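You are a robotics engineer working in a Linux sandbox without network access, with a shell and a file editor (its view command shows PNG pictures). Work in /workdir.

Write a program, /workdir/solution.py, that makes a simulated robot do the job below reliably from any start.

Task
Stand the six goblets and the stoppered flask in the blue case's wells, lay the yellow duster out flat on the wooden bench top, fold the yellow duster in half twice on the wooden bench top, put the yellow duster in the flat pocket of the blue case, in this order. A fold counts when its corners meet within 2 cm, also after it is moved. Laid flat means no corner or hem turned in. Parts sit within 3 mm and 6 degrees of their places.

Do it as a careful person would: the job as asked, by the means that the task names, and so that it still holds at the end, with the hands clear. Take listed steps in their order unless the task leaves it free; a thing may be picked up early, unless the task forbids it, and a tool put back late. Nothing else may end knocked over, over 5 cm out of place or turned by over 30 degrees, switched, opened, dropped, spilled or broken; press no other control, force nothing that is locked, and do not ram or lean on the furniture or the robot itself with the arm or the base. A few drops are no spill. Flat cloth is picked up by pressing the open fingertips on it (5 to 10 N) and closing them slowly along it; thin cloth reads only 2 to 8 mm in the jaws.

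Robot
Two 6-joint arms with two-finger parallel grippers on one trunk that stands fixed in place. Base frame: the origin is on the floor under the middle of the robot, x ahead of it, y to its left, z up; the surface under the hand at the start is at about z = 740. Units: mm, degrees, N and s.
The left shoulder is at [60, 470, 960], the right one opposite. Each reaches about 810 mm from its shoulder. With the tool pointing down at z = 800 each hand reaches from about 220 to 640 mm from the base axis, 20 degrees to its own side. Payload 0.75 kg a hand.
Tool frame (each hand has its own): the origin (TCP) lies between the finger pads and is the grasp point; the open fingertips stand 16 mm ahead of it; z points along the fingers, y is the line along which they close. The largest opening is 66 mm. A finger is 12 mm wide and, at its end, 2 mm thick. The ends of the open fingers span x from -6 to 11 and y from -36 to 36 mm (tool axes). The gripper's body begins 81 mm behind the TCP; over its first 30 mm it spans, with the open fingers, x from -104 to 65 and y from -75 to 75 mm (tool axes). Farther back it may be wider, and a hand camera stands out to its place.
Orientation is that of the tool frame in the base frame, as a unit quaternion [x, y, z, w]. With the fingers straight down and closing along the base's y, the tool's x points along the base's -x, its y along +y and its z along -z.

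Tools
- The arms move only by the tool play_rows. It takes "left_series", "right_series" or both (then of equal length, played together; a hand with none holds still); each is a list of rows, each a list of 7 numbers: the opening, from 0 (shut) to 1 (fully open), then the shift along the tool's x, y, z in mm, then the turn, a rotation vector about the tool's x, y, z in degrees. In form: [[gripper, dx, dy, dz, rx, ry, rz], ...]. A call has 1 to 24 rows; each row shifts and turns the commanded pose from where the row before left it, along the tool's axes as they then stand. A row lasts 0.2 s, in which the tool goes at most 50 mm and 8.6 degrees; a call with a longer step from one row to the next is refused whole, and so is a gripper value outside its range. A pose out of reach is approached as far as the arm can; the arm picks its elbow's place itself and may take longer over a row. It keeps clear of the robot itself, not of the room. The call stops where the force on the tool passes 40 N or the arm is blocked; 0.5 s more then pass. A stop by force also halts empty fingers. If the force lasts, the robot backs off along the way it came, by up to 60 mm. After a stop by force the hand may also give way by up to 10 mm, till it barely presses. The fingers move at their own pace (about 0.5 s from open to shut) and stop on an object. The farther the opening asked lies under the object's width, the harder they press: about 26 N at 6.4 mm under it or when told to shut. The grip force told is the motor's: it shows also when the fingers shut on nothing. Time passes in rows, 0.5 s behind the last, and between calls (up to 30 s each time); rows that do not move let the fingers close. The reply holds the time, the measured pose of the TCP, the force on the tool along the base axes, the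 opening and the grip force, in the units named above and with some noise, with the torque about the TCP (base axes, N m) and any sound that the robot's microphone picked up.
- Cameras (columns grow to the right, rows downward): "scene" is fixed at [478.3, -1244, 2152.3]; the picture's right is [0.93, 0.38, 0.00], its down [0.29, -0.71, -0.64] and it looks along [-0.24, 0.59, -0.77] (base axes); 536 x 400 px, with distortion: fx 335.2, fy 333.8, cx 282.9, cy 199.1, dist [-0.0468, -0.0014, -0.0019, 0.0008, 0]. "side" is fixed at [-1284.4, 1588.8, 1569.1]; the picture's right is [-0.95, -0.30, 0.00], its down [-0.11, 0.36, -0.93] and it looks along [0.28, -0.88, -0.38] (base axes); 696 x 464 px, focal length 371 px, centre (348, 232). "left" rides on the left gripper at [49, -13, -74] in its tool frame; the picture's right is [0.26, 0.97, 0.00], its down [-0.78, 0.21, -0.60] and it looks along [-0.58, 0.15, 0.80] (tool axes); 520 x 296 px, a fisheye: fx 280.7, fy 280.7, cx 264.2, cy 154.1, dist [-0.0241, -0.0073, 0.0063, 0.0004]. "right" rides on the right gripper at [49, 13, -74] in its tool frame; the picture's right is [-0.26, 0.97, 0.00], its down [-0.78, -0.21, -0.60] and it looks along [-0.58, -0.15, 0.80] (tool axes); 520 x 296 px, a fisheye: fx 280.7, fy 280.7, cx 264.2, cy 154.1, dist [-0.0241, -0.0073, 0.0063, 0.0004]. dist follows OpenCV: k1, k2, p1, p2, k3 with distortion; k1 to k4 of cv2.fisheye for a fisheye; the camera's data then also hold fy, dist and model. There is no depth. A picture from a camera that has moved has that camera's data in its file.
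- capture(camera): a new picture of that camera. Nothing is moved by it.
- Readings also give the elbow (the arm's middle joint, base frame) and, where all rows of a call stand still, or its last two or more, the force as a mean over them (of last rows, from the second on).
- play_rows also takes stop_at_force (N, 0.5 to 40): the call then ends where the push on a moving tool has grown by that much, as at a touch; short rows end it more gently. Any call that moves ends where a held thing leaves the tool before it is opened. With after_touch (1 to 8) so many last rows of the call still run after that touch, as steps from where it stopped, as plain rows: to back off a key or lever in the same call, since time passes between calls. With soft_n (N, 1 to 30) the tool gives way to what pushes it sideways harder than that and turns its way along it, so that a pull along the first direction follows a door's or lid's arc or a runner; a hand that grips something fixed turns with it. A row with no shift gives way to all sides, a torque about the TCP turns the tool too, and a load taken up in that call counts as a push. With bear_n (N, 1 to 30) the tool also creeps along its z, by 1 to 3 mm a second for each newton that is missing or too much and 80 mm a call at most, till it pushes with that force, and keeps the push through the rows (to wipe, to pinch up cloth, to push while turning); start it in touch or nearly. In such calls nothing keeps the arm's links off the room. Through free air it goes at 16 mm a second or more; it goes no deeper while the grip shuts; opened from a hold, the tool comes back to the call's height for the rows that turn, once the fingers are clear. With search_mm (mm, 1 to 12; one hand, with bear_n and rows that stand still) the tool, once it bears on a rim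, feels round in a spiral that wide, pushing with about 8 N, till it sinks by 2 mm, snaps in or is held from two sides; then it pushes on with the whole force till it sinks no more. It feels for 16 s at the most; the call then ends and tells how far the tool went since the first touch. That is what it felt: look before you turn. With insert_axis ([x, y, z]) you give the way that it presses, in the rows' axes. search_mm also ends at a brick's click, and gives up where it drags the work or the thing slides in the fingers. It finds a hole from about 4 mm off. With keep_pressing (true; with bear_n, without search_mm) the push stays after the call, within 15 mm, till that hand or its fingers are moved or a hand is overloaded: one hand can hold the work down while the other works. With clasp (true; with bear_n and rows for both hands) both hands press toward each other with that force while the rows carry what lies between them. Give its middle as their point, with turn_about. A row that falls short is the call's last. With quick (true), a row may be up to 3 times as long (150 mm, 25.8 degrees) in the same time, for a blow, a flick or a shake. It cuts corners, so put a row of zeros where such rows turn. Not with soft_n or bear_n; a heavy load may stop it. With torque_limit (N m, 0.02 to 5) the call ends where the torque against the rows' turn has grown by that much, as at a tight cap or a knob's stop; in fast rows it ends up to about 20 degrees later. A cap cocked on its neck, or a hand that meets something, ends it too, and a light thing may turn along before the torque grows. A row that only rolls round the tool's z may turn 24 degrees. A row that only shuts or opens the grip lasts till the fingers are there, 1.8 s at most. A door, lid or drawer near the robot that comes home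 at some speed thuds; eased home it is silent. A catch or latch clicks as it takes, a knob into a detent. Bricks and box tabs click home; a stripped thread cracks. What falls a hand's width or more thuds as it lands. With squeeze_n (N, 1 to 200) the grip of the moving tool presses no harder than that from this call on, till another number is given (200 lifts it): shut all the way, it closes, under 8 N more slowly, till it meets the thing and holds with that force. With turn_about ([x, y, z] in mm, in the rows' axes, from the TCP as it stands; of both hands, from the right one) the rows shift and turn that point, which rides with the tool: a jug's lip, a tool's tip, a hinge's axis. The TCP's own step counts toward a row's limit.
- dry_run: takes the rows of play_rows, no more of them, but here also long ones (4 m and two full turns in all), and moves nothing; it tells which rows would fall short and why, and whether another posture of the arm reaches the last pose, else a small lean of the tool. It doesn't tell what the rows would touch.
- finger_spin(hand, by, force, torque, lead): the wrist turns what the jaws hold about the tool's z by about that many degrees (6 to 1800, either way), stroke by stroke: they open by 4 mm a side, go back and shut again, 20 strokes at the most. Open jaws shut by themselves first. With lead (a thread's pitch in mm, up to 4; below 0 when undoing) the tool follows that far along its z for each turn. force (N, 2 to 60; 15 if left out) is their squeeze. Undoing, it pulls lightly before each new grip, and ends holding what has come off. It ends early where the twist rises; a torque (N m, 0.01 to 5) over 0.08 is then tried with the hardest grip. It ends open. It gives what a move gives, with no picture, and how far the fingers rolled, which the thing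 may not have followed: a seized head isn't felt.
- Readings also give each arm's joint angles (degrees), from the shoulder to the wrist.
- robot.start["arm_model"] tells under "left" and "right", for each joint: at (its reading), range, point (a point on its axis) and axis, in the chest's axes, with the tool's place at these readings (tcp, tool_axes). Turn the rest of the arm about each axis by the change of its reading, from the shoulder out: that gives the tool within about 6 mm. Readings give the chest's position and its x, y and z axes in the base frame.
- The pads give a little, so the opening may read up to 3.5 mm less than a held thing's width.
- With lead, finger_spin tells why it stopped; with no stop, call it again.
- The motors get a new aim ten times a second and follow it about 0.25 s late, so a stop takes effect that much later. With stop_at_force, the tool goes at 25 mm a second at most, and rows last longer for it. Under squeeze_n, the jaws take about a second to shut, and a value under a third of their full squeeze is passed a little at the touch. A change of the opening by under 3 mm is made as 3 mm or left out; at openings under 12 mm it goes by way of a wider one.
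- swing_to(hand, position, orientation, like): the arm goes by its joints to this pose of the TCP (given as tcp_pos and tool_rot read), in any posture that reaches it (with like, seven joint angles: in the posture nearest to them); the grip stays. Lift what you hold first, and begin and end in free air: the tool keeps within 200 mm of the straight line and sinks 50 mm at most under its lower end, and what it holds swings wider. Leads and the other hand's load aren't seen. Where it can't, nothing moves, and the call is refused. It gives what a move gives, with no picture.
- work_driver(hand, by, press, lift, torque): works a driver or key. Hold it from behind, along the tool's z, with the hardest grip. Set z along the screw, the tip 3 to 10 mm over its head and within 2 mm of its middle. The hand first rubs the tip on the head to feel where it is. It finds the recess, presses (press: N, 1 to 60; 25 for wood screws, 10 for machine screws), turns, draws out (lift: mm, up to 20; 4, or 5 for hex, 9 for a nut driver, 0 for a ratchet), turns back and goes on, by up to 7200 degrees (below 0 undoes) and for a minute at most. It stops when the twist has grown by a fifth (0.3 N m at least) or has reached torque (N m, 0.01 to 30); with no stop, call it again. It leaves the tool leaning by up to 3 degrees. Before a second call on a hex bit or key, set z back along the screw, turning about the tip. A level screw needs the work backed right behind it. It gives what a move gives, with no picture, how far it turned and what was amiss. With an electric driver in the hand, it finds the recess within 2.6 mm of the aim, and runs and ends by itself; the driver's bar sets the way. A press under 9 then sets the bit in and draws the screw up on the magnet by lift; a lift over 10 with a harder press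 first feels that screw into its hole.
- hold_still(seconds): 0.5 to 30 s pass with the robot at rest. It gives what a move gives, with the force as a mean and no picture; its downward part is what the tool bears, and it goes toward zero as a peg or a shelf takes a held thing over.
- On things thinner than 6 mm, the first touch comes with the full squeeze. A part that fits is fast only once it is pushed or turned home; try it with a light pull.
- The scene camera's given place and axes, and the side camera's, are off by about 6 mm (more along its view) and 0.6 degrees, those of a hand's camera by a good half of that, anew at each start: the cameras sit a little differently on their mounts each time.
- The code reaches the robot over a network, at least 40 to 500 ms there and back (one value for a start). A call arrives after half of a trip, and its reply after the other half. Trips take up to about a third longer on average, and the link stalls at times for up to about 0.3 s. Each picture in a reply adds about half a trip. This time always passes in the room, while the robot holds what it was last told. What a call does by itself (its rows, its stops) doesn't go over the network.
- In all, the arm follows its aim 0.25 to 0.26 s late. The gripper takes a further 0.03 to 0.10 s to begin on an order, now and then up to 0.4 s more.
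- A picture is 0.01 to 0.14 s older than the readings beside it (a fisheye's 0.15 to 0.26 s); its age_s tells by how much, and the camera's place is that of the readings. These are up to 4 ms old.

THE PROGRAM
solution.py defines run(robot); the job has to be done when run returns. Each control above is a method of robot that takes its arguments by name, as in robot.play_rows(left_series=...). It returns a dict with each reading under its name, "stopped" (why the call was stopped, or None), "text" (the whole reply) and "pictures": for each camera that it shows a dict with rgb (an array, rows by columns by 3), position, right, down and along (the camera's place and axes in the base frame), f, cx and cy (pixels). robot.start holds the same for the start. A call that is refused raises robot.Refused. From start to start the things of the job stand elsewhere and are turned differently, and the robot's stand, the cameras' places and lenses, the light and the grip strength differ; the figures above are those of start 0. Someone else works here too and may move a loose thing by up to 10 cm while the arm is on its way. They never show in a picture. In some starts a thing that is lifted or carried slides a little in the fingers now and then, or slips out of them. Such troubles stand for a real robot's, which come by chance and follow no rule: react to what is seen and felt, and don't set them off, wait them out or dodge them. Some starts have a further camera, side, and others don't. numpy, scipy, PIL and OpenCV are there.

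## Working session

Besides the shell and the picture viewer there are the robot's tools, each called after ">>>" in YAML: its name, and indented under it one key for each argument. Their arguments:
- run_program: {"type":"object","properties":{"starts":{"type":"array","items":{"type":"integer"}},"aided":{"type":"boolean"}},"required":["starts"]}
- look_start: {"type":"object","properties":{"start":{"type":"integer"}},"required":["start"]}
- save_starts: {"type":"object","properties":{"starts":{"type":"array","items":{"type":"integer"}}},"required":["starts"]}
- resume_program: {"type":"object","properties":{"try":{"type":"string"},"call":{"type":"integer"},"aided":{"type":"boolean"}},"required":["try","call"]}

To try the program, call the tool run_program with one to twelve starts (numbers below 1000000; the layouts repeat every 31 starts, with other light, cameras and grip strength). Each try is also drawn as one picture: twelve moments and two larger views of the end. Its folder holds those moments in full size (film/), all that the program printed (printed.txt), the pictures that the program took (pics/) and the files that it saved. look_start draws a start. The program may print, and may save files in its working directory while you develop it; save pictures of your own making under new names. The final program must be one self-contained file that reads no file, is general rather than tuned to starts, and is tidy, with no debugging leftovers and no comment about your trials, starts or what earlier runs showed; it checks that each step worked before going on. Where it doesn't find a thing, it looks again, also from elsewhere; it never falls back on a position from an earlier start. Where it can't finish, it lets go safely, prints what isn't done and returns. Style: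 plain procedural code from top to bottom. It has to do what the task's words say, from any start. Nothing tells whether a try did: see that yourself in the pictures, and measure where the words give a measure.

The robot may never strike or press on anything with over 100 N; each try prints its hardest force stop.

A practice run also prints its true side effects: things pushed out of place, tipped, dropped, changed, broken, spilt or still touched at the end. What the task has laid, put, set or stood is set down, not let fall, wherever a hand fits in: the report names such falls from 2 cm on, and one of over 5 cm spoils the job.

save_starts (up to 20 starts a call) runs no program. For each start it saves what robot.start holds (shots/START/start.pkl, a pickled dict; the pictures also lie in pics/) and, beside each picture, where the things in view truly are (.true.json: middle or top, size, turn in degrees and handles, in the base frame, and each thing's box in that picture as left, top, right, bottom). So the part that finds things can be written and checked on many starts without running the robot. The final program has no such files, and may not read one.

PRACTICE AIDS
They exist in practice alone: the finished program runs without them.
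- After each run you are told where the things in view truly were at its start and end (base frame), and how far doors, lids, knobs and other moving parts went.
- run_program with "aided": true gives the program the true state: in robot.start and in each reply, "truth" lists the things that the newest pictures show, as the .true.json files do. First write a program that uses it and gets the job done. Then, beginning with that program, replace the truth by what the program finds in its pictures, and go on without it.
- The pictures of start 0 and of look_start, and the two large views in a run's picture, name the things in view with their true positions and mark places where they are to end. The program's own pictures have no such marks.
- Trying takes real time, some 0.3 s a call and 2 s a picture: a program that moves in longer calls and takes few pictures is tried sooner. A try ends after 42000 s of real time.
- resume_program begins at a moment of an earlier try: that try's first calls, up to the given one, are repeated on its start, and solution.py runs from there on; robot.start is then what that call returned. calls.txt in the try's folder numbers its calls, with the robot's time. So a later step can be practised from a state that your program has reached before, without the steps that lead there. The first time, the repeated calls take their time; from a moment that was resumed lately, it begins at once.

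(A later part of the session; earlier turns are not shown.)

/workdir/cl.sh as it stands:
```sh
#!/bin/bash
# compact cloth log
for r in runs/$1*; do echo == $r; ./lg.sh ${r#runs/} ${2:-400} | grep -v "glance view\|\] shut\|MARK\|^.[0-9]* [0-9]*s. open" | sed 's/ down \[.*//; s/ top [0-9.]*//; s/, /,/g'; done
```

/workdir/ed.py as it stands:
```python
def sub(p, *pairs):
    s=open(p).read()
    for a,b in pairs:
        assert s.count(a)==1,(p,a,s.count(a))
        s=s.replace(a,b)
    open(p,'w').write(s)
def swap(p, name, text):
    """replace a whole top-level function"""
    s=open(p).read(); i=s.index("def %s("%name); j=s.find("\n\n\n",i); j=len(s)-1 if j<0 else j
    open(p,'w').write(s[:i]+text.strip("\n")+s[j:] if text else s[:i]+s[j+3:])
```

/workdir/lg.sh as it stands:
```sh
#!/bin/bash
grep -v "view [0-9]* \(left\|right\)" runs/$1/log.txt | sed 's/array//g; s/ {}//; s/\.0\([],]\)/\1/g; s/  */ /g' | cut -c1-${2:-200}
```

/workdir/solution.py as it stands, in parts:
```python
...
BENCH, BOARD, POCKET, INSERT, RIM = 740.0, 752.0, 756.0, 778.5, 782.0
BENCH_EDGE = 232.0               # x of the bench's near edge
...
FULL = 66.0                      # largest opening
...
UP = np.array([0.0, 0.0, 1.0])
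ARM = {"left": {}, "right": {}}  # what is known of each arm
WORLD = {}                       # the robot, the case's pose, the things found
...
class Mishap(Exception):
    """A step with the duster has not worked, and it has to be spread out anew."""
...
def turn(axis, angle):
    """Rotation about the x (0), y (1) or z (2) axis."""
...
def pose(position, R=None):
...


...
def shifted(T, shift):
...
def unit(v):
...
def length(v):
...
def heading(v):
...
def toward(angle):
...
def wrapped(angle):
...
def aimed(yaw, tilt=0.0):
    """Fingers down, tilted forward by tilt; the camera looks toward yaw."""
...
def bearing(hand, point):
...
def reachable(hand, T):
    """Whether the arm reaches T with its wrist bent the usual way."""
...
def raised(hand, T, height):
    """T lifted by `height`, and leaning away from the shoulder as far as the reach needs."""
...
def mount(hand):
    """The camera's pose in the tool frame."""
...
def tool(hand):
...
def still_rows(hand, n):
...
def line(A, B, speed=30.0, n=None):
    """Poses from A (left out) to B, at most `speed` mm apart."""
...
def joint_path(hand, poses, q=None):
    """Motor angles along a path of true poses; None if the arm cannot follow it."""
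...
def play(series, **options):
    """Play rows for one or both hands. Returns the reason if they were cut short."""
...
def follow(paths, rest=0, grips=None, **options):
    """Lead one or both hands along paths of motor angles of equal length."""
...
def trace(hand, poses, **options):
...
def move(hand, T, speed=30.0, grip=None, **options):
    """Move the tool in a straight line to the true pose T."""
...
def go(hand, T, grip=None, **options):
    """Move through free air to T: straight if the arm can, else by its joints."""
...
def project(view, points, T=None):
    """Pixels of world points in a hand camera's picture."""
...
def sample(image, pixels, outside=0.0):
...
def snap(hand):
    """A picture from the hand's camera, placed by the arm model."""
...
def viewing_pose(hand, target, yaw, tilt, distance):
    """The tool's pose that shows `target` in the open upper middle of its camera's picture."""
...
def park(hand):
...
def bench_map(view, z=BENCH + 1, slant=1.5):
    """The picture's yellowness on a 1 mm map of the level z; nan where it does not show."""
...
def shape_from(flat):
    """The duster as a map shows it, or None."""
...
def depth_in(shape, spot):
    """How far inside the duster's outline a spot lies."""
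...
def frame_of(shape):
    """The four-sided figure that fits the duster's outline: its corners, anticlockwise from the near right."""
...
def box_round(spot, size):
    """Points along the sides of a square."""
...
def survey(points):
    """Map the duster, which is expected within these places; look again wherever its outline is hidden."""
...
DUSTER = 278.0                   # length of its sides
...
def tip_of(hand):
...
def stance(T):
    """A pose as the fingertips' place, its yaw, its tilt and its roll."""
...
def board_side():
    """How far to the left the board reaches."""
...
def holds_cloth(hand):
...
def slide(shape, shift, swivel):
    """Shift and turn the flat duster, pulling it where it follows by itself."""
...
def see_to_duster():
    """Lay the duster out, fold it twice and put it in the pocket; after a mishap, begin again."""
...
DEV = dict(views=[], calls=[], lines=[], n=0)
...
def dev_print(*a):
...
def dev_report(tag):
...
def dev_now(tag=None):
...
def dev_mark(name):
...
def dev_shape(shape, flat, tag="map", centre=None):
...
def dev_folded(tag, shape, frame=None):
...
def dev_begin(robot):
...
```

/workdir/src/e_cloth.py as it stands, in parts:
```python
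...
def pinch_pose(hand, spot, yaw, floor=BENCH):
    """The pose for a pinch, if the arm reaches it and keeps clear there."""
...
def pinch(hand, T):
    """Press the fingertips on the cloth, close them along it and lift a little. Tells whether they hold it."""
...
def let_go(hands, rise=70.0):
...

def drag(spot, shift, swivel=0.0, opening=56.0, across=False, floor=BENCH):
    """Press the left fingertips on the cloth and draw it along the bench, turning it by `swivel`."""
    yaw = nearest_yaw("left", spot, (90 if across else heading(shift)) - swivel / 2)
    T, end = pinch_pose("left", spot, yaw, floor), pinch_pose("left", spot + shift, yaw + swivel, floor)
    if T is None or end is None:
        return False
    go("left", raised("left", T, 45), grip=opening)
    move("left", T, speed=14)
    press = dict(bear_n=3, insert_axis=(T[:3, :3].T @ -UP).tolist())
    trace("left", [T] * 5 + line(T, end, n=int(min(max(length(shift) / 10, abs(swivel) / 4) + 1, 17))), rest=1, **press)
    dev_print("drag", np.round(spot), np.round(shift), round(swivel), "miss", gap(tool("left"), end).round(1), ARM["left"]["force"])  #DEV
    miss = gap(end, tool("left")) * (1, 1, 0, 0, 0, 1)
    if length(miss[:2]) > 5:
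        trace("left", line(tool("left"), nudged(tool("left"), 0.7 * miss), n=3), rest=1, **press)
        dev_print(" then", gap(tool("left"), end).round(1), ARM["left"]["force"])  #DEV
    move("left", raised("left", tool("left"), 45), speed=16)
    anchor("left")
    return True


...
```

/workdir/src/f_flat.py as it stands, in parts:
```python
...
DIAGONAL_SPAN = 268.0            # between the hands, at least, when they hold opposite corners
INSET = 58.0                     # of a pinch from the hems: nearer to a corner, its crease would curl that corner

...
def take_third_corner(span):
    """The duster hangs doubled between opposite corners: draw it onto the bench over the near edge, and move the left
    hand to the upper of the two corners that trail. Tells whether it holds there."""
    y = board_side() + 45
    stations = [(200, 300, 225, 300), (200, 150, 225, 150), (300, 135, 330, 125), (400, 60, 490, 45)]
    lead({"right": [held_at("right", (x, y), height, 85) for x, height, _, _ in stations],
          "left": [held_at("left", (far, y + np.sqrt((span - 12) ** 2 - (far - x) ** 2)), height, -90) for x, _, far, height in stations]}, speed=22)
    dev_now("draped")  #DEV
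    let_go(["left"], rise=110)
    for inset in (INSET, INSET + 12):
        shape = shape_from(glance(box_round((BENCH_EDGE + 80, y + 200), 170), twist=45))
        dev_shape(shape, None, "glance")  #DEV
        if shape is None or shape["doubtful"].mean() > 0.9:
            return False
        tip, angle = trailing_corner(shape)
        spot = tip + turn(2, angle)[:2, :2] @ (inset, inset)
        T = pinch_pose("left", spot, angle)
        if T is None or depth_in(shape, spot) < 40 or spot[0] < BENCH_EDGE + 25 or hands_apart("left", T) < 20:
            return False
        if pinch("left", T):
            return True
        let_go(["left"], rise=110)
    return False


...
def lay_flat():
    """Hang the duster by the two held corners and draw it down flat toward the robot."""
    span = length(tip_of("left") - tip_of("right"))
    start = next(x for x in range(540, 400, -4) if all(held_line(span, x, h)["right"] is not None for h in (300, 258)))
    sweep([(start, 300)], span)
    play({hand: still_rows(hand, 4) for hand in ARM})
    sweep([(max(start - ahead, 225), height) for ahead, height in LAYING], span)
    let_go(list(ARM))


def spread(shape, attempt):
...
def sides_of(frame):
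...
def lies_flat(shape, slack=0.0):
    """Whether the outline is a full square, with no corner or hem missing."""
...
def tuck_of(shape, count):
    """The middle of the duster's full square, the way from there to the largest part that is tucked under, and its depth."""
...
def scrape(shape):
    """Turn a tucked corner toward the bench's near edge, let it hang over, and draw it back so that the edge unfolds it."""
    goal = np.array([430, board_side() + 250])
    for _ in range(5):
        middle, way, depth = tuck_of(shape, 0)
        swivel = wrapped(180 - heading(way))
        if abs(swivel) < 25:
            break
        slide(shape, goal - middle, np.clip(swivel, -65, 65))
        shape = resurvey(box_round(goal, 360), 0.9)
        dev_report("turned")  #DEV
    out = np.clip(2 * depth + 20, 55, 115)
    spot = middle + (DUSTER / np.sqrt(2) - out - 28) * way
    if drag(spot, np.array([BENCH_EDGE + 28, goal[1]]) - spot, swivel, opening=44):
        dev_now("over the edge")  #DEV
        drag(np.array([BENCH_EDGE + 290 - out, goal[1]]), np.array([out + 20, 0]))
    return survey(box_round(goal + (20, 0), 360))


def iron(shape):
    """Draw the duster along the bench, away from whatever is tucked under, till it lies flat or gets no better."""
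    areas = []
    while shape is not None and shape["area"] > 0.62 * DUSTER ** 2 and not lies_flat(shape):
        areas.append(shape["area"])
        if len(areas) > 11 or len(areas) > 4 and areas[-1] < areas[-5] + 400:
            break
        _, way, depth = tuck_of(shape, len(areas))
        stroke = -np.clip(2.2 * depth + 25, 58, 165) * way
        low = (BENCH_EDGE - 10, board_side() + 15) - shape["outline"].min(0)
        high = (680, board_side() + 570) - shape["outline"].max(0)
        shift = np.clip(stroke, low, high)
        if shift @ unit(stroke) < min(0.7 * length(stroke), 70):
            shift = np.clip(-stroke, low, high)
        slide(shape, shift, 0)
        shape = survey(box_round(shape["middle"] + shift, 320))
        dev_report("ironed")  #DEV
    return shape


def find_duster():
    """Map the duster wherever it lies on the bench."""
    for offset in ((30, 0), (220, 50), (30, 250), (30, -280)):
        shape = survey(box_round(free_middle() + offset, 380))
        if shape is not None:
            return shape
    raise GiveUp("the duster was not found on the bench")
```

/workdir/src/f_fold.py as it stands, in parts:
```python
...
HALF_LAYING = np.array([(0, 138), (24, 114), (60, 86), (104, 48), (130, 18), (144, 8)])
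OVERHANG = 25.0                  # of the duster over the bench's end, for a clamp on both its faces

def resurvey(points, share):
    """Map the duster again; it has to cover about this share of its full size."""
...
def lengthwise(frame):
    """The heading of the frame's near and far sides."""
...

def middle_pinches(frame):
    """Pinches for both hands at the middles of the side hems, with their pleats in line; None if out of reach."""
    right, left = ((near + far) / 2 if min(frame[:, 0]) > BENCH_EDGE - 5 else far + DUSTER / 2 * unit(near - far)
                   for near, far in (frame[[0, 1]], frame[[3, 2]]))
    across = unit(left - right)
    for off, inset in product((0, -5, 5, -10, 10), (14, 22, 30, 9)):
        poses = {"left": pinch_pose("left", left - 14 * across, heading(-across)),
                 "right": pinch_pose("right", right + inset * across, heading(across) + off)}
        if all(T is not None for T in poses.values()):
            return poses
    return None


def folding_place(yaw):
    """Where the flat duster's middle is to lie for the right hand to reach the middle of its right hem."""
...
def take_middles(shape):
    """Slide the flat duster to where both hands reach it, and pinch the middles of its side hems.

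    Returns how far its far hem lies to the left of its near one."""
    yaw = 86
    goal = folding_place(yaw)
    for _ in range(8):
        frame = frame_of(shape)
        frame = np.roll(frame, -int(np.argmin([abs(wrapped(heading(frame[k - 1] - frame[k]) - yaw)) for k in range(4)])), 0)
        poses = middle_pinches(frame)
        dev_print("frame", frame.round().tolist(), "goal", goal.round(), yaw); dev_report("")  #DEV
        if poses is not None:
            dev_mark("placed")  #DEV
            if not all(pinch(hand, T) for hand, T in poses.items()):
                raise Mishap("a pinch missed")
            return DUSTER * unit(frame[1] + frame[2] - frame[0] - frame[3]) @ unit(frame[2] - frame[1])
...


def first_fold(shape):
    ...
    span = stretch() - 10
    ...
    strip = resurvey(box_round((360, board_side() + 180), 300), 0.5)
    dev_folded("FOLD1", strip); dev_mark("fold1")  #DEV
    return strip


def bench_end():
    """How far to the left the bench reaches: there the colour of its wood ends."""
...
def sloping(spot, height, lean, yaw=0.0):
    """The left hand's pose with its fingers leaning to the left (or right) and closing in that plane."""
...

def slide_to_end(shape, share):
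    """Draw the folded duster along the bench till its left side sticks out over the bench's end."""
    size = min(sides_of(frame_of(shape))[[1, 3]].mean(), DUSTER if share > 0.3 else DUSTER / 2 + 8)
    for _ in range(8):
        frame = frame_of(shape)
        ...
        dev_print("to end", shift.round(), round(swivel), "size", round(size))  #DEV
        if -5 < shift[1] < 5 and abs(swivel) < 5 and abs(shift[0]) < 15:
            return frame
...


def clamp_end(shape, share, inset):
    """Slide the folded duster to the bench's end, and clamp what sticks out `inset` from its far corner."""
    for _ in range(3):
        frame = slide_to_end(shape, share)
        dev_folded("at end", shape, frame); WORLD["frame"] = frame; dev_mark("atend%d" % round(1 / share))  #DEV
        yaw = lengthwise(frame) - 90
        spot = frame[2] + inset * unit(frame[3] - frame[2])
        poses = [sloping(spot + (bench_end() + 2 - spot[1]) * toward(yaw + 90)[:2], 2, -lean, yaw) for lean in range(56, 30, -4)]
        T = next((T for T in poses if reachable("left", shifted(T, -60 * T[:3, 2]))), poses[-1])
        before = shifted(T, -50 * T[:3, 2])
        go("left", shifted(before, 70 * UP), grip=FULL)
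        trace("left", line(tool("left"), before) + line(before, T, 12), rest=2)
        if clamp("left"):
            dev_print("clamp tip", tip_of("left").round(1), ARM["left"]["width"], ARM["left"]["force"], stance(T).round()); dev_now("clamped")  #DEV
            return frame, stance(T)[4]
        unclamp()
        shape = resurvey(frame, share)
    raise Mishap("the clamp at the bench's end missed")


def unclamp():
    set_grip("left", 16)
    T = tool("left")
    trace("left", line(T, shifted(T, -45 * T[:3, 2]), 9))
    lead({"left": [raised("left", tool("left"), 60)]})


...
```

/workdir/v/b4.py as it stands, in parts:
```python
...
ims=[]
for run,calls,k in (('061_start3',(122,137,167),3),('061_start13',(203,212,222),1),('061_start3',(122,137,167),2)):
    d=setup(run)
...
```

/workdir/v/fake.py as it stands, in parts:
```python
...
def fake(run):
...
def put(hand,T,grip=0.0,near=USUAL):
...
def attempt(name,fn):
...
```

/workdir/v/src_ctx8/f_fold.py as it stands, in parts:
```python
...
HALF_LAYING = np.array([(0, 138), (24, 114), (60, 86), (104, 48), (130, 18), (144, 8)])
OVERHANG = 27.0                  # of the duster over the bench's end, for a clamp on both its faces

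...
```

View /workdir/v/a.png

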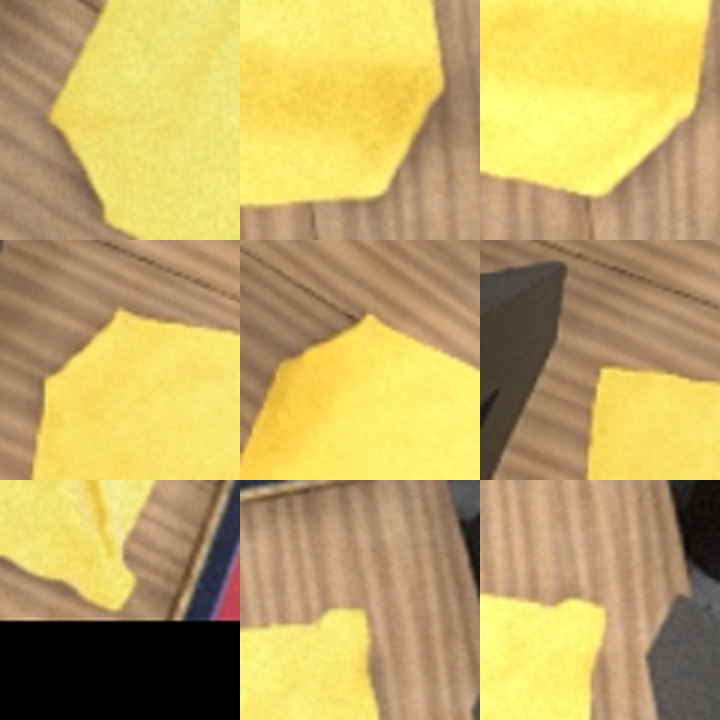

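```bash
cd /workdir && python3 - <<'E'
from ed import *
sub('src/f_flat.py',('out = np.clip(2 * depth + 20, 55, 115)','out = np.clip(2 * depth + 60, 70, 140)'),
 ('''        if abs(swivel) < 25:
            break
        slide(shape, goal - middle, np.clip(swivel, -65, 65))
''','''        if abs(swivel) < 25 and depth < 48:
            break
        slide(shape, goal - middle if abs(swivel) > 25 else np.array([70, 0]), np.clip(swivel, -65, 65))
'''))
sub('src/f_fold.py',
 ('''def slide_to_end(shape, share):
    """Draw the folded duster along the bench till its left side sticks out over the bench's end."""
    size = min(sides_of(frame_of(shape))[[1, 3]].mean(), DUSTER if share > 0.3 else DUSTER / 2 + 8)
''','''def slide_to_end(shape, share, size):
    """Draw the folded duster, `size` long, along the bench till its left side sticks out over the bench's end."""
'''),
 ('OVERHANG = 25.0 ','OVERHANG = 27.0 '),
 ('if -5 < shift[1] < 5 and','if -7 < shift[1] < 5 and'))
swap('src/f_fold.py','clamp_end','''def clamp_end(shape, share, inset):
    """Slide the folded duster to the bench's end, and clamp what sticks out `inset` from its far corner.

    The lower finger comes up under the cloth, which may droop, and stays there while the jaws shut."""
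    size = min(sides_of(frame_of(shape))[[1, 3]].mean(), DUSTER if share > 0.3 else DUSTER / 2 + 8)
    for _ in range(3):
        frame = slide_to_end(shape, share, size)
        dev_folded("at end", shape, frame); WORLD["frame"] = frame; dev_mark("atend%d" % round(1 / share))  #DEV
        yaw, outward = lengthwise(frame) - 90, toward(lengthwise(frame))
        spot = frame[2] + inset * unit(frame[3] - frame[2])
        poses = [sloping(spot + (bench_end() + 3 - spot[1]) * outward[:2], 1, -lean, yaw) for lean in range(56, 30, -4)]
        T = next((T for T in poses if reachable("left", shifted(T, 45 * outward))), poses[-1])
        widths, upper = np.linspace(FULL, 0, 8), T[:3, 1] * np.sign(T[2, 1])
        closing = [shifted(T, width / 2 * upper) for width in widths]
        low = shifted(closing[0], 4 * outward + (12 - FULL * upper[2]) * UP)
        before = shifted(low, 55 * outward + 12 * UP)
        go("left", shifted(before, 110 * UP), grip=FULL)
        trace("left", line(tool("left"), before) + line(before, low, 14) + line(low, closing[0], 12), rest=1)
        trace("left", closing, grips=widths, rest=3)
        if holds_cloth("left"):
            dev_print("clamp tip", tip_of("left").round(1), ARM["left"]["width"], ARM["left"]["force"], stance(T).round()); dev_now("clamped")  #DEV
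            return frame, stance(T)[4]
        unclamp()
        shape = resurvey(frame, share)
    raise Mishap("the clamp at the bench's end missed")
''')
E
./build.sh t_scrape runs/061_start3/mark_diagonal.pkl; python3 names.py solution.py; cd v; cat > r25.py <<'E'
from fake import *
for run in ('061_start3','061_start13'):
  f=fake(run); e=bench_end(); print(run,'bs',round(board_side()),e)
  for x in (345,395):
    fr=np.array([[x-70,e-250],[x+70,e-250],[x+70,e+27],[x-70,e+27]]); S.slide_to_end=lambda *a:fr; S.frame_of=lambda s:fr; S.dev_folded=lambda *a:None
    put('left',pose([400,e-100,950],aimed(0)),66)
    attempt('clamp',lambda:print(clamp_end(None,0.5,38)[1],ARM['left']['q'].round()))
E
python3 r25.py
```

```text
runs/061_start3/mark_diagonal.pkl call 215
unused: ['gripper_body', 'look', 'on_level', 'see_to_duster', 'stand_set']
twice: set()
061_start3 bs 88 706.547038825423
52.0 [-52.  59.  70.  28.  95. -61.]
clamp ok least -16 apart 916 rows 33
44.0 [-46.  59.  64.  28.  91. -55.]
clamp ok least 3 apart 918 rows 31
061_start13 bs -10 610.0031489855548
56.0 [-45.  51.  92.  34.  84. -67.]
clamp ok least -26 apart 825 rows 33
56.0 [-41.  56.  80.  37.  87. -61.]
clamp ok least -26 apart 825 rows 33
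```

>>> resume_program:
  try: "061_start3"
  call: 167
  aided: true

```text
start 3: the program ran to its end; ended at 760 s after 145 calls; force stops 0; side effects: none; picture: runs/065_start3/film.png
truly, at the start (base frame, mm): small goblet middle [522.0, -309.0, 782.0], turned 81.0 degrees; small goblet middle [310.0, -241.0, 782.0], turned -147.0 degrees; small goblet middle [375.0, -161.0, 782.0], turned -26.0 degrees; small goblet middle [423.0, -244.0, 782.0], turned -159.0 degrees; small goblet middle [484.0, -172.0, 782.0], turned -30.0 degrees; small goblet middle [450.0, -302.0, 782.0], turned -76.0 degrees; engraved flask middle [555.0, -175.0, 805.0], turned -90.0 degrees; flask stopper middle [511.0, -257.0, 771.0], turned 36.0 degrees; yellow duster middle [518.0, 335.0, 757.0], its own corners [[425.0, 293.0, 741.0], [437.0, 372.0, 741.0], [604.0, 340.0, 741.0], [515.0, 242.0, 741.0]], 29% lying open; wooden bench top top [630.0, 110.0, 740.0], turned 90.0 degrees; flat pocket of the blue case top [384.0, -17.0, 756.0], turned 90.0 degrees; goblet set board middle [445.0, -110.0, 753.0], turned -90.0 degrees; blue presentation case middle [445.0, -17.0, 767.0], turned -90.0 degrees
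truly, at the end (base frame, mm): small goblet middle [522.0, -309.0, 782.0], turned 81.0 degrees; small goblet middle [310.0, -241.0, 782.0], turned -147.0 degrees; small goblet middle [375.0, -161.0, 782.0], turned -26.0 degrees; small goblet middle [423.0, -244.0, 782.0], turned -159.0 degrees; small goblet middle [484.0, -172.0, 782.0], turned -30.0 degrees; small goblet middle [450.0, -302.0, 782.0], turned -76.0 degrees; engraved flask middle [555.0, -175.0, 805.0], turned -90.0 degrees; yellow duster middle [366.0, 551.0, 747.0], its own corners [[464.0, 632.0, 741.0], [415.0, 457.0, 749.0], [433.0, 472.0, 744.0], [400.0, 461.0, 741.0]], 36% lying open; wooden bench top top [630.0, 110.0, 740.0], turned 90.0 degrees; flat pocket of the blue case top [384.0, -17.0, 756.0], turned 90.0 degrees; goblet set board middle [445.0, -110.0, 753.0], turned -90.0 degrees
truly, parts that move: brown carton left bottom flap turns from 90 (shut) to 0 (open) degrees: 0 at the start, 0 to 0 on the way, 0 at the end; brown carton front bottom flap turns from 90 (shut) to 0 (open) degrees: 0 at the start, 0 to 0 on the way, 0 at the end
 not lie as it should")
<run_path>.Mishap: the duster does not lie as it should
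```

```bash
cd /workdir && ./cl.sh 065 | cut -c1-200 | grep -v "map view\| then "
```

```text
== runs/065_start3
[220 418s] lack 45 at [-95. 172.]
[223 431s] drag [393. 400.] [-59. -86.] 60 miss [11.5 -0.6 -4.8 -1.1 -1.7 0.6] [5.7 0.1 9.7]
[229 444s] turned open 0.82 corners [[513,466,741],[566,198,741],[297,173,741],[328,347,741]] sides [274,270,177,220,365,281]
[229 444s] lack 69 at [-155. 121.]
[232 454s] drag [492. 356.] [-34. 54.] 42 miss [13. -8.6 -4.5 -0.4 -2.7 -0.9] [ 8.5 -3.8 8.9]
[237 463s] turned open 0.81 corners [[483,506,741],[575,247,741],[320,165,741],[326,350,741]] sides [275,268,185,221,378,270]
[237 463s] lack 75 at [-177. 86.]
[240 475s] drag [513. 290.] [36. 50.] 26 miss [-1.3 -3.3 -5.5 0.2 -0.3 -0.4] [-11.7 1.7 7.5]
[245 485s] turned open 0.92 corners [[460,521,741],[622,315,741],[418,138,742],[326,350,741]] sides [262,270,231,217,385,299]
[245 485s] lack 50 at [-196. 17.]
[248 496s] drag [546. 315.] [71. 8.] 4 miss [ 0. -4.1 -5.5 -0.3 0. -0. ] [-19. 4. 7.6]
[254 507s] turned open 0.96 corners [[509,521,741],[690,319,741],[491,137,742],[376,345,741]] sides [273,270,238,221,385,316]
[254 507s] lack 41 at [-196. 7.]
[257 521s] drag [466. 329.] [-206. 8.] 1 miss [11.9 -6.9 -4.6 -1.4 -2.3 -0.3] [ 7.9 -3.3 10.8]
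[261 525s] over the edge open 0.84 corners [[307,530,741],[498,339,741],[315,144,743],[239,328,635]] sides [270,267,226,237,385,279]
[264 535s] drag [382. 338.] [160. 0.] 0 miss [-0.1 -1.7 -5.6 0.1 -0.3 -0.5] [-12.7 2.6 7. ]
[270 546s] scraped open 0.98 corners [[467,530,741],[654,332,741],[458,146,742],[272,339,743]] sides [272,270,268,273,384,382]
[270 546s] flat? 76510 sides [273. 278. 279. 273.] dents [0.9 6.5 5.9 5.3] hollow 4.5 doubt 0
[271 548s] frame [[260,337],[452,143],[651,331],[458,532]] goal [354. 266.] 86
[275 564s] drag [326. 329.] [ -64. -155.] 42 miss [ 3.1 0.3 -4.9 -0.3 -0.3 -0.3] [-2.9 7.4 7.9]
[279 571s] frame [[208,154],[483,121],[524,388],[246,431]] goal [354. 266.] 86
[285 586s] pinch left [384. 396. 744.] yaw -99 tilt 0
[288 594s] width 1.9
[292 604s] pinch right [347. 151. 744.] yaw 81 tilt 32
[295 611s] width 1.7
[298 621s] stretch [ 1.6 18.9 -1.2] span 263 [(1.9,([ 2.4,-1.9,0.1])),(1.7,([1.3,2. ,4. ]))]
[300 623s] skew 3.7 drift 15
[301 623s] hanging open 0.09 corners [[440,411,790],[446,418,789],[445,152,767],[429,140,799]] sides [9,267,38,271,260,279]
[309 646s] FOLD1 area 41806 sides [155,278,141,282] dents [5,7,3,0] open 0.52 corners [[408,399,741],[422,405,741],[433,135,746],[401,127,741]] APART [15,34]
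[312 651s] bench end 715 0.28211743 [ 400. 524. 1317.] board says 706.547038825423
[312 651s] to end [ 0. 330.] -1 size 278
[316 668s] drag [353. 354.] [ -1. 170.] -1 miss [ 1.8 -0.6 -4.2 -0. -0.1 0. ] [-6.8 -2.4 6.8]
[321 678s] to end [ 0. 164.] 2 size 278
[324 687s] drag [352. 520.] [ 2. 124.] 2 miss [ 2.8 -0.4 -3.2 0.2 -0.2 -0. ] [-4.7 -5.1 7.4]
[330 696s] to end [ 0. 46.] 2 size 278
[333 705s] drag [355. 638.] [ 2. 46.] 2 miss [ 2.1 1.5 -3.1 -0.1 -0.1 0.3] [-6.4 -5.4 3. ]
[339 713s] to end [ 0. 10.] 2 size 278
[342 721s] drag [356. 674.] [ 2. 10.] 2 miss [ 1.4 -0.7 -2.8 -0.3 0. 0.6] [-5.1 -4.9 5.2]
[348 729s] to end [ 0. -0.] 2 size 278
[348 729s] at end area 41806 sides [154,266,143,290] dents [54,52,316,343] open 0.51 corners [[420,722,722],[434,726,720],[433,463,746],[401,456,741]] APART [15,33]
[352 742s] clamp tip [379.8 715.7 739.3] 7.3 [ -7.5 -10.6 5.8] [381. 718. 741. -92. 48. -90.]
[353 742s] clamped open 0.51 corners [[417,723,732],[428,737,746],[434,466,746],[402,458,741]] sides [23,271,34,266,258,281]
[360 759s] File "solution.py",line 2623,in run | File "solution.py",line 2693,in main | File "solution.py",line 1705,in second_fold | File "solution.py",line 1548,in resurvey | <run_path>.Mishap: the 
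[360 759s] real time 685
```

```bash
cd /workdir
python3 - <<'E'
from ed import *
swap('src/f_flat.py','scrape','''def scrape(middle, way, depth):
    """Let a corner that is turned in hang over the bench's near edge, and draw it back so that the edge unfolds it."""
    out = np.clip(2 * depth + 52, 70, 135)
    spot, edge = middle + (DUSTER / np.sqrt(2) - out - 28) * way, np.array([BENCH_EDGE + 28, board_side() + 250])
    if drag(spot, edge - spot, wrapped(180 - heading(way)), opening=44, back=30):
        dev_now("over the edge")  #DEV
        drag(edge + (290 - out, 0), np.array([out - 10, 0]))
''')
swap('src/f_flat.py','iron','''def iron(shape):
    """Draw the duster along the bench, away from whatever is tucked under, till it lies flat or gets no better."""
    areas, stubborn, home = [], False, np.array([435, board_side() + 250])
    while shape is not None and shape["area"] > 0.62 * DUSTER ** 2 and not lies_flat(shape):
        areas.append(shape["area"])
        if len(areas) > 16 or len(areas) > 7 and max(areas[-7:]) < max(areas[:-7]) + 400:
            break
        middle, way, depth = tuck_of(shape, len(areas))
        swivel, stroke = wrapped(180 - heading(way)), -np.clip(2.2 * depth + 25, 58, 165) * way
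        low = (BENCH_EDGE - 10, board_side() + 15) - shape["outline"].min(0)
        high = (680, board_side() + 570) - shape["outline"].max(0)
        shift = np.clip(stroke, low, high)
        cramped = shift @ unit(stroke) < min(0.7 * length(stroke), 70)
        stubborn = stubborn or depth < 50 and (cramped or len(areas) > 1 and areas[-1] < areas[-2] + 1000)
        if stubborn and depth < 50:
            shift = home - middle
            if abs(swivel) < 25:
                scrape(middle, way, depth)
            else:
                slide(shape, shift, np.clip(swivel, -65, 65))
        else:
            shift = np.clip(-stroke, low, high) if cramped else shift
            slide(shape, shift, 0)
        shape = survey(box_round(middle + shift, 340))
        dev_report("ironed")  #DEV
    return shape
''')
sub('src/f_flat.py',
 ("INSET = 58.0                     # of a pinch from the hems: nearer to a corner, its crease would curl that corner",
  "INSET = np.array([64.0, 32.0])   # of a pinch along and from a hem: nearer to the corner, its crease would curl that"),
 ("for inset in (INSET, INSET + 12):","for inset in (INSET, INSET + 14):"),
 ("@ (inset, inset)","@ inset"),
 ("depth_in(shape, spot) < 40","depth_in(shape, spot) < 22"))
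sub('src/e_cloth.py',
 ('def drag(spot, shift, swivel=0.0, opening=56.0, across=False, floor=BENCH):\n    """Press the left fingertips on the cloth and draw it along the bench, turning it by `swivel`."""',
  'def drag(spot, shift, swivel=0.0, opening=56.0, across=False, floor=BENCH, back=0.0):\n    """Press the left fingertips on the cloth and draw it along the bench, turning it by `swivel`, and then `back` a little."""'),
 ('''    move("left", raised("left", tool("left"), 45), speed=16)
''','''    if back:
        trace("left", line(tool("left"), shifted(tool("left"), -back * np.r_[unit(shift), 0]), n=4), rest=1, **press)
    move("left", raised("left", tool("left"), 45), speed=16)
'''))
swap('src/f_fold.py','middle_pinches','''def middle_pinches(frame, offset=0.0):
    """Pinches for both hands at the middles of the side hems, with their pleats in line; None if out of reach."""
    right, left = ((near + far) / 2 if min(frame[:, 0]) > BENCH_EDGE - 5 else far + DUSTER / 2 * unit(near - far)
                   for near, far in (frame[[0, 1]], frame[[3, 2]]))
    across = unit(left - right)
    for off, inset in product((0, -5, 5, -10, 10), (14, 22, 30, 9)):
        poses = {"left": pinch_pose("left", left - 14 * across, heading(-across)),
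                 "right": pinch_pose("right", right + offset + inset * across, heading(across) + off)}
        if all(T is not None for T in poses.values()):
            return poses
    return None


def right_hand_offset(frame):
    """How far from this frame the right hand's own camera sees the duster's right side."""
    spot = np.r_[(frame[0] + frame[1]) / 2 + 30 * unit(frame[3] - frame[0]), BENCH]
    poses = (viewing_pose("right", spot, bearing("right", spot) + 10, tilt, 380) for tilt in (0, 5, 10, 15))
    go("right", next(T for T in poses if reachable("right", T)), grip=FULL, rest=2)
    shape = shape_from(bench_map(snap("right")))
    normals, offsets = [[0.1, 0], [0, 0.1]], [0, 0]
    for a, b in ((frame[0], frame[1]), (frame[1], frame[2]), (frame[0], frame[3])) if shape else ():
        normal = toward(heading(b - a) + 90)[:2]
        along, off = ((shape["outline"][~shape["doubtful"]] - a) @ way for way in (unit(b - a), normal))
        near = (np.abs(off) < 16) & (along > 20) & (along < 150)
        if near.sum() > 25 and min(a[0], b[0]) > BENCH_EDGE - 5 or near.sum() > 25 and b[0] > a[0] + 200:
            normals, offsets = normals + [normal], offsets + [np.median(off[near])]
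    dev_print("right sees", np.round(normals[2:], 1).tolist(), np.round(offsets[2:], 1)); dev_shape(shape, None, "glance")  #DEV
    return np.linalg.lstsq(normals, offsets, rcond=None)[0]
''')
sub('src/f_fold.py',
 ('''        poses = middle_pinches(frame)
''','''        poses = middle_pinches(frame) and middle_pinches(frame, right_hand_offset(frame))
'''),
 ('''    let_go(list(ARM))
    park("right")
''','''    # The far fingers stay where they are as the jaws open, or they would brush the upper half along.
    away = {hand: joint_path(hand, line(tool(hand), shifted(tool(hand), (-14, 0, 4)), n=3)) for hand in ARM}
    if all(away.values()):
        follow(away, grips=(0, 15, 30))
    let_go(list(ARM))
    park("right")
'''),
 ('''    dev_folded("FOLD1", strip); dev_mark("fold1")  #DEV
''','''    dev_folded("FOLD1", strip); dev_mark("fold1")  #DEV
    if sides_of(frame_of(strip))[[0, 2]].max() > DUSTER / 2 + 11:
        raise Mishap("the first fold is not in the middle")
'''),
 ('''def slide_to_end(''','''def from_outside(spot, height, yaw=0.0):
    """The left hand's pose for reaching in over the bench's end, as level as the arm can hold it."""
    poses = [sloping(spot, height, -lean, yaw) for lean in range(56, 30, -4)]
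    return next((T for T in poses if reachable("left", shifted(T, (0, 45, 0)))), poses[-1])


def felt_end():
    """Where the left fingertips meet the bench's end; the camera may see it some millimetres off."""
    if "felt end" not in WORLD:
        T = from_outside((390, bench_end() + 16), -14)
        go("left", shifted(T, (0, 20, 90)), grip=0)
        move("left", T, speed=20)
        play({"left": still_rows("left", 14)}, bear_n=2, insert_axis=(-T[1, :3]).tolist())
        WORLD["felt end"] = np.clip(tip_of("left")[1] - 1, bench_end() - 12, bench_end() + 12)
        dev_print("felt", tip_of("left").round(1), "seen", bench_end(), ARM["left"]["force"])  #DEV
        trace("left", line(tool("left"), T) + line(T, shifted(T, (0, 20, 90))))
    return WORLD["felt end"]


def slide_to_end('''),
 ('''    for _ in range(3):
        frame = slide_to_end(shape, share, size)''','''    end = felt_end()
    for _ in range(3):
        frame = slide_to_end(shape, share, size)'''),
 ('''        poses = [sloping(spot + (bench_end() + 3 - spot[1]) * outward[:2], 1, -lean, yaw) for lean in range(56, 30, -4)]
        T = next((T for T in poses if reachable("left", shifted(T, 45 * outward))), poses[-1])
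''','''        T = from_outside(spot + (end + 2 - spot[1]) * outward[:2], 1, yaw)
'''),
 ('4 * outward + (12','1.5 * outward + (12'),
 ('OVERHANG = 27.0 ','OVERHANG = 25.0 '),('if -7 < shift[1] < 5 and','if -5 < shift[1] < 5 and'))
sub('src/f_fold.py',('''        if near.sum() > 25 and min(a[0], b[0]) > BENCH_EDGE - 5 or near.sum() > 25 and b[0] > a[0] + 200:''','''        if near.sum() > 25 and max(a[0], b[0]) > BENCH_EDGE + 100 or near.sum() > 25 and min(a[0], b[0]) > BENCH_EDGE - 5:'''))
E
cat > src/t_fold.py <<'E'

def main(robot):
    dev_begin(robot)
    DEV["budget"] = 0
    park("right")
    see_to_duster()
    dev_print("CLOTH DONE")
E
grep MARK runs/065_start3/log.txt; ./build.sh t_fold runs/065_start3/mark_flat.pkl; python3 names.py solution.py; cd v; cat > r26.py <<'E'
from fake import *
for run in ('065_start3','061_start13'):
  f=fake(run); e=bench_end(); print(run,'bs',round(board_side()),e); WORLD.pop('felt end',0)
  put('left',pose([400,e-100,950],aimed(0)),66); put('right',pose([300,-430,1010],aimed(0)),66)
  attempt('feel',felt_end)
  m=folding_place(86); fr=m+np.array([[-139,-139],[139,-139],[139,139],[-139,139]])@turn(2,-4)[:2,:2].T
  def snap_(h):
      T=tool(h)@mount(h); pts=np.c_[[fr[0]+(fr[3]-fr[0])*k for k in (0.1,.3,.5)]+[fr[1]+(fr[2]-fr[1])*k for k in (0.1,.3,.5)]+[fr[0]+(fr[1]-fr[0])*k for k in (.1,.3,.5)],np.full(9,740)]
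      px=project(ARM[h]['lens'],pts,T); print(' cam',T[:3,3].round(),'free',sample((~ARM[h]['fingers']).astype(np.float32),px).round(),'slant',(np.hypot(*(pts-T[:3,3])[:,:2].T)/(T[2,3]-740)).round(1))
  S.snap=snap_; S.bench_map=S.shape_from=S.dev_shape=lambda *a:None
  attempt('look',lambda:right_hand_offset(fr))
  attempt('pinch',lambda:pinch('right',middle_pinches(fr)['right']))
E
python3 r26.py
```

```text
[271 548s] MARK flat call 271
[280 573s] MARK placed call 280
[302 625s] MARK fold1up call 302
[310 648s] MARK fold1 call 310
[349 731s] MARK atend2 call 349
runs/065_start3/mark_flat.pkl call 271
unused: ['gripper_body', 'look', 'on_level', 'stand_set']
twice: set()
065_start3 bs 88 706.547038825423
feel ok least -1 apart 918 rows 31
 cam [ 264.  -10. 1071.] free [1. 0. 0. 0. 1. 1. 1. 1. 1.] slant [0.6 0.7 0.9 0.8 0.9 1.1 0.4 0.4 0.5]
look ok least 328 apart 634 rows 15
pinch ok least 12 apart 562 rows 30
061_start13 bs -10 610.0031489855548
feel ok least -26 apart 820 rows 32
 cam [ 302.  -67. 1086.] free [1. 1. 0. 1. 1. 1. 1. 1. 1.] slant [0.4 0.6 0.7 0.7 0.8 1.  0.3 0.3 0.4]
look ok least 343 apart 622 rows 13
pinch ok least 35 apart 509 rows 30
```

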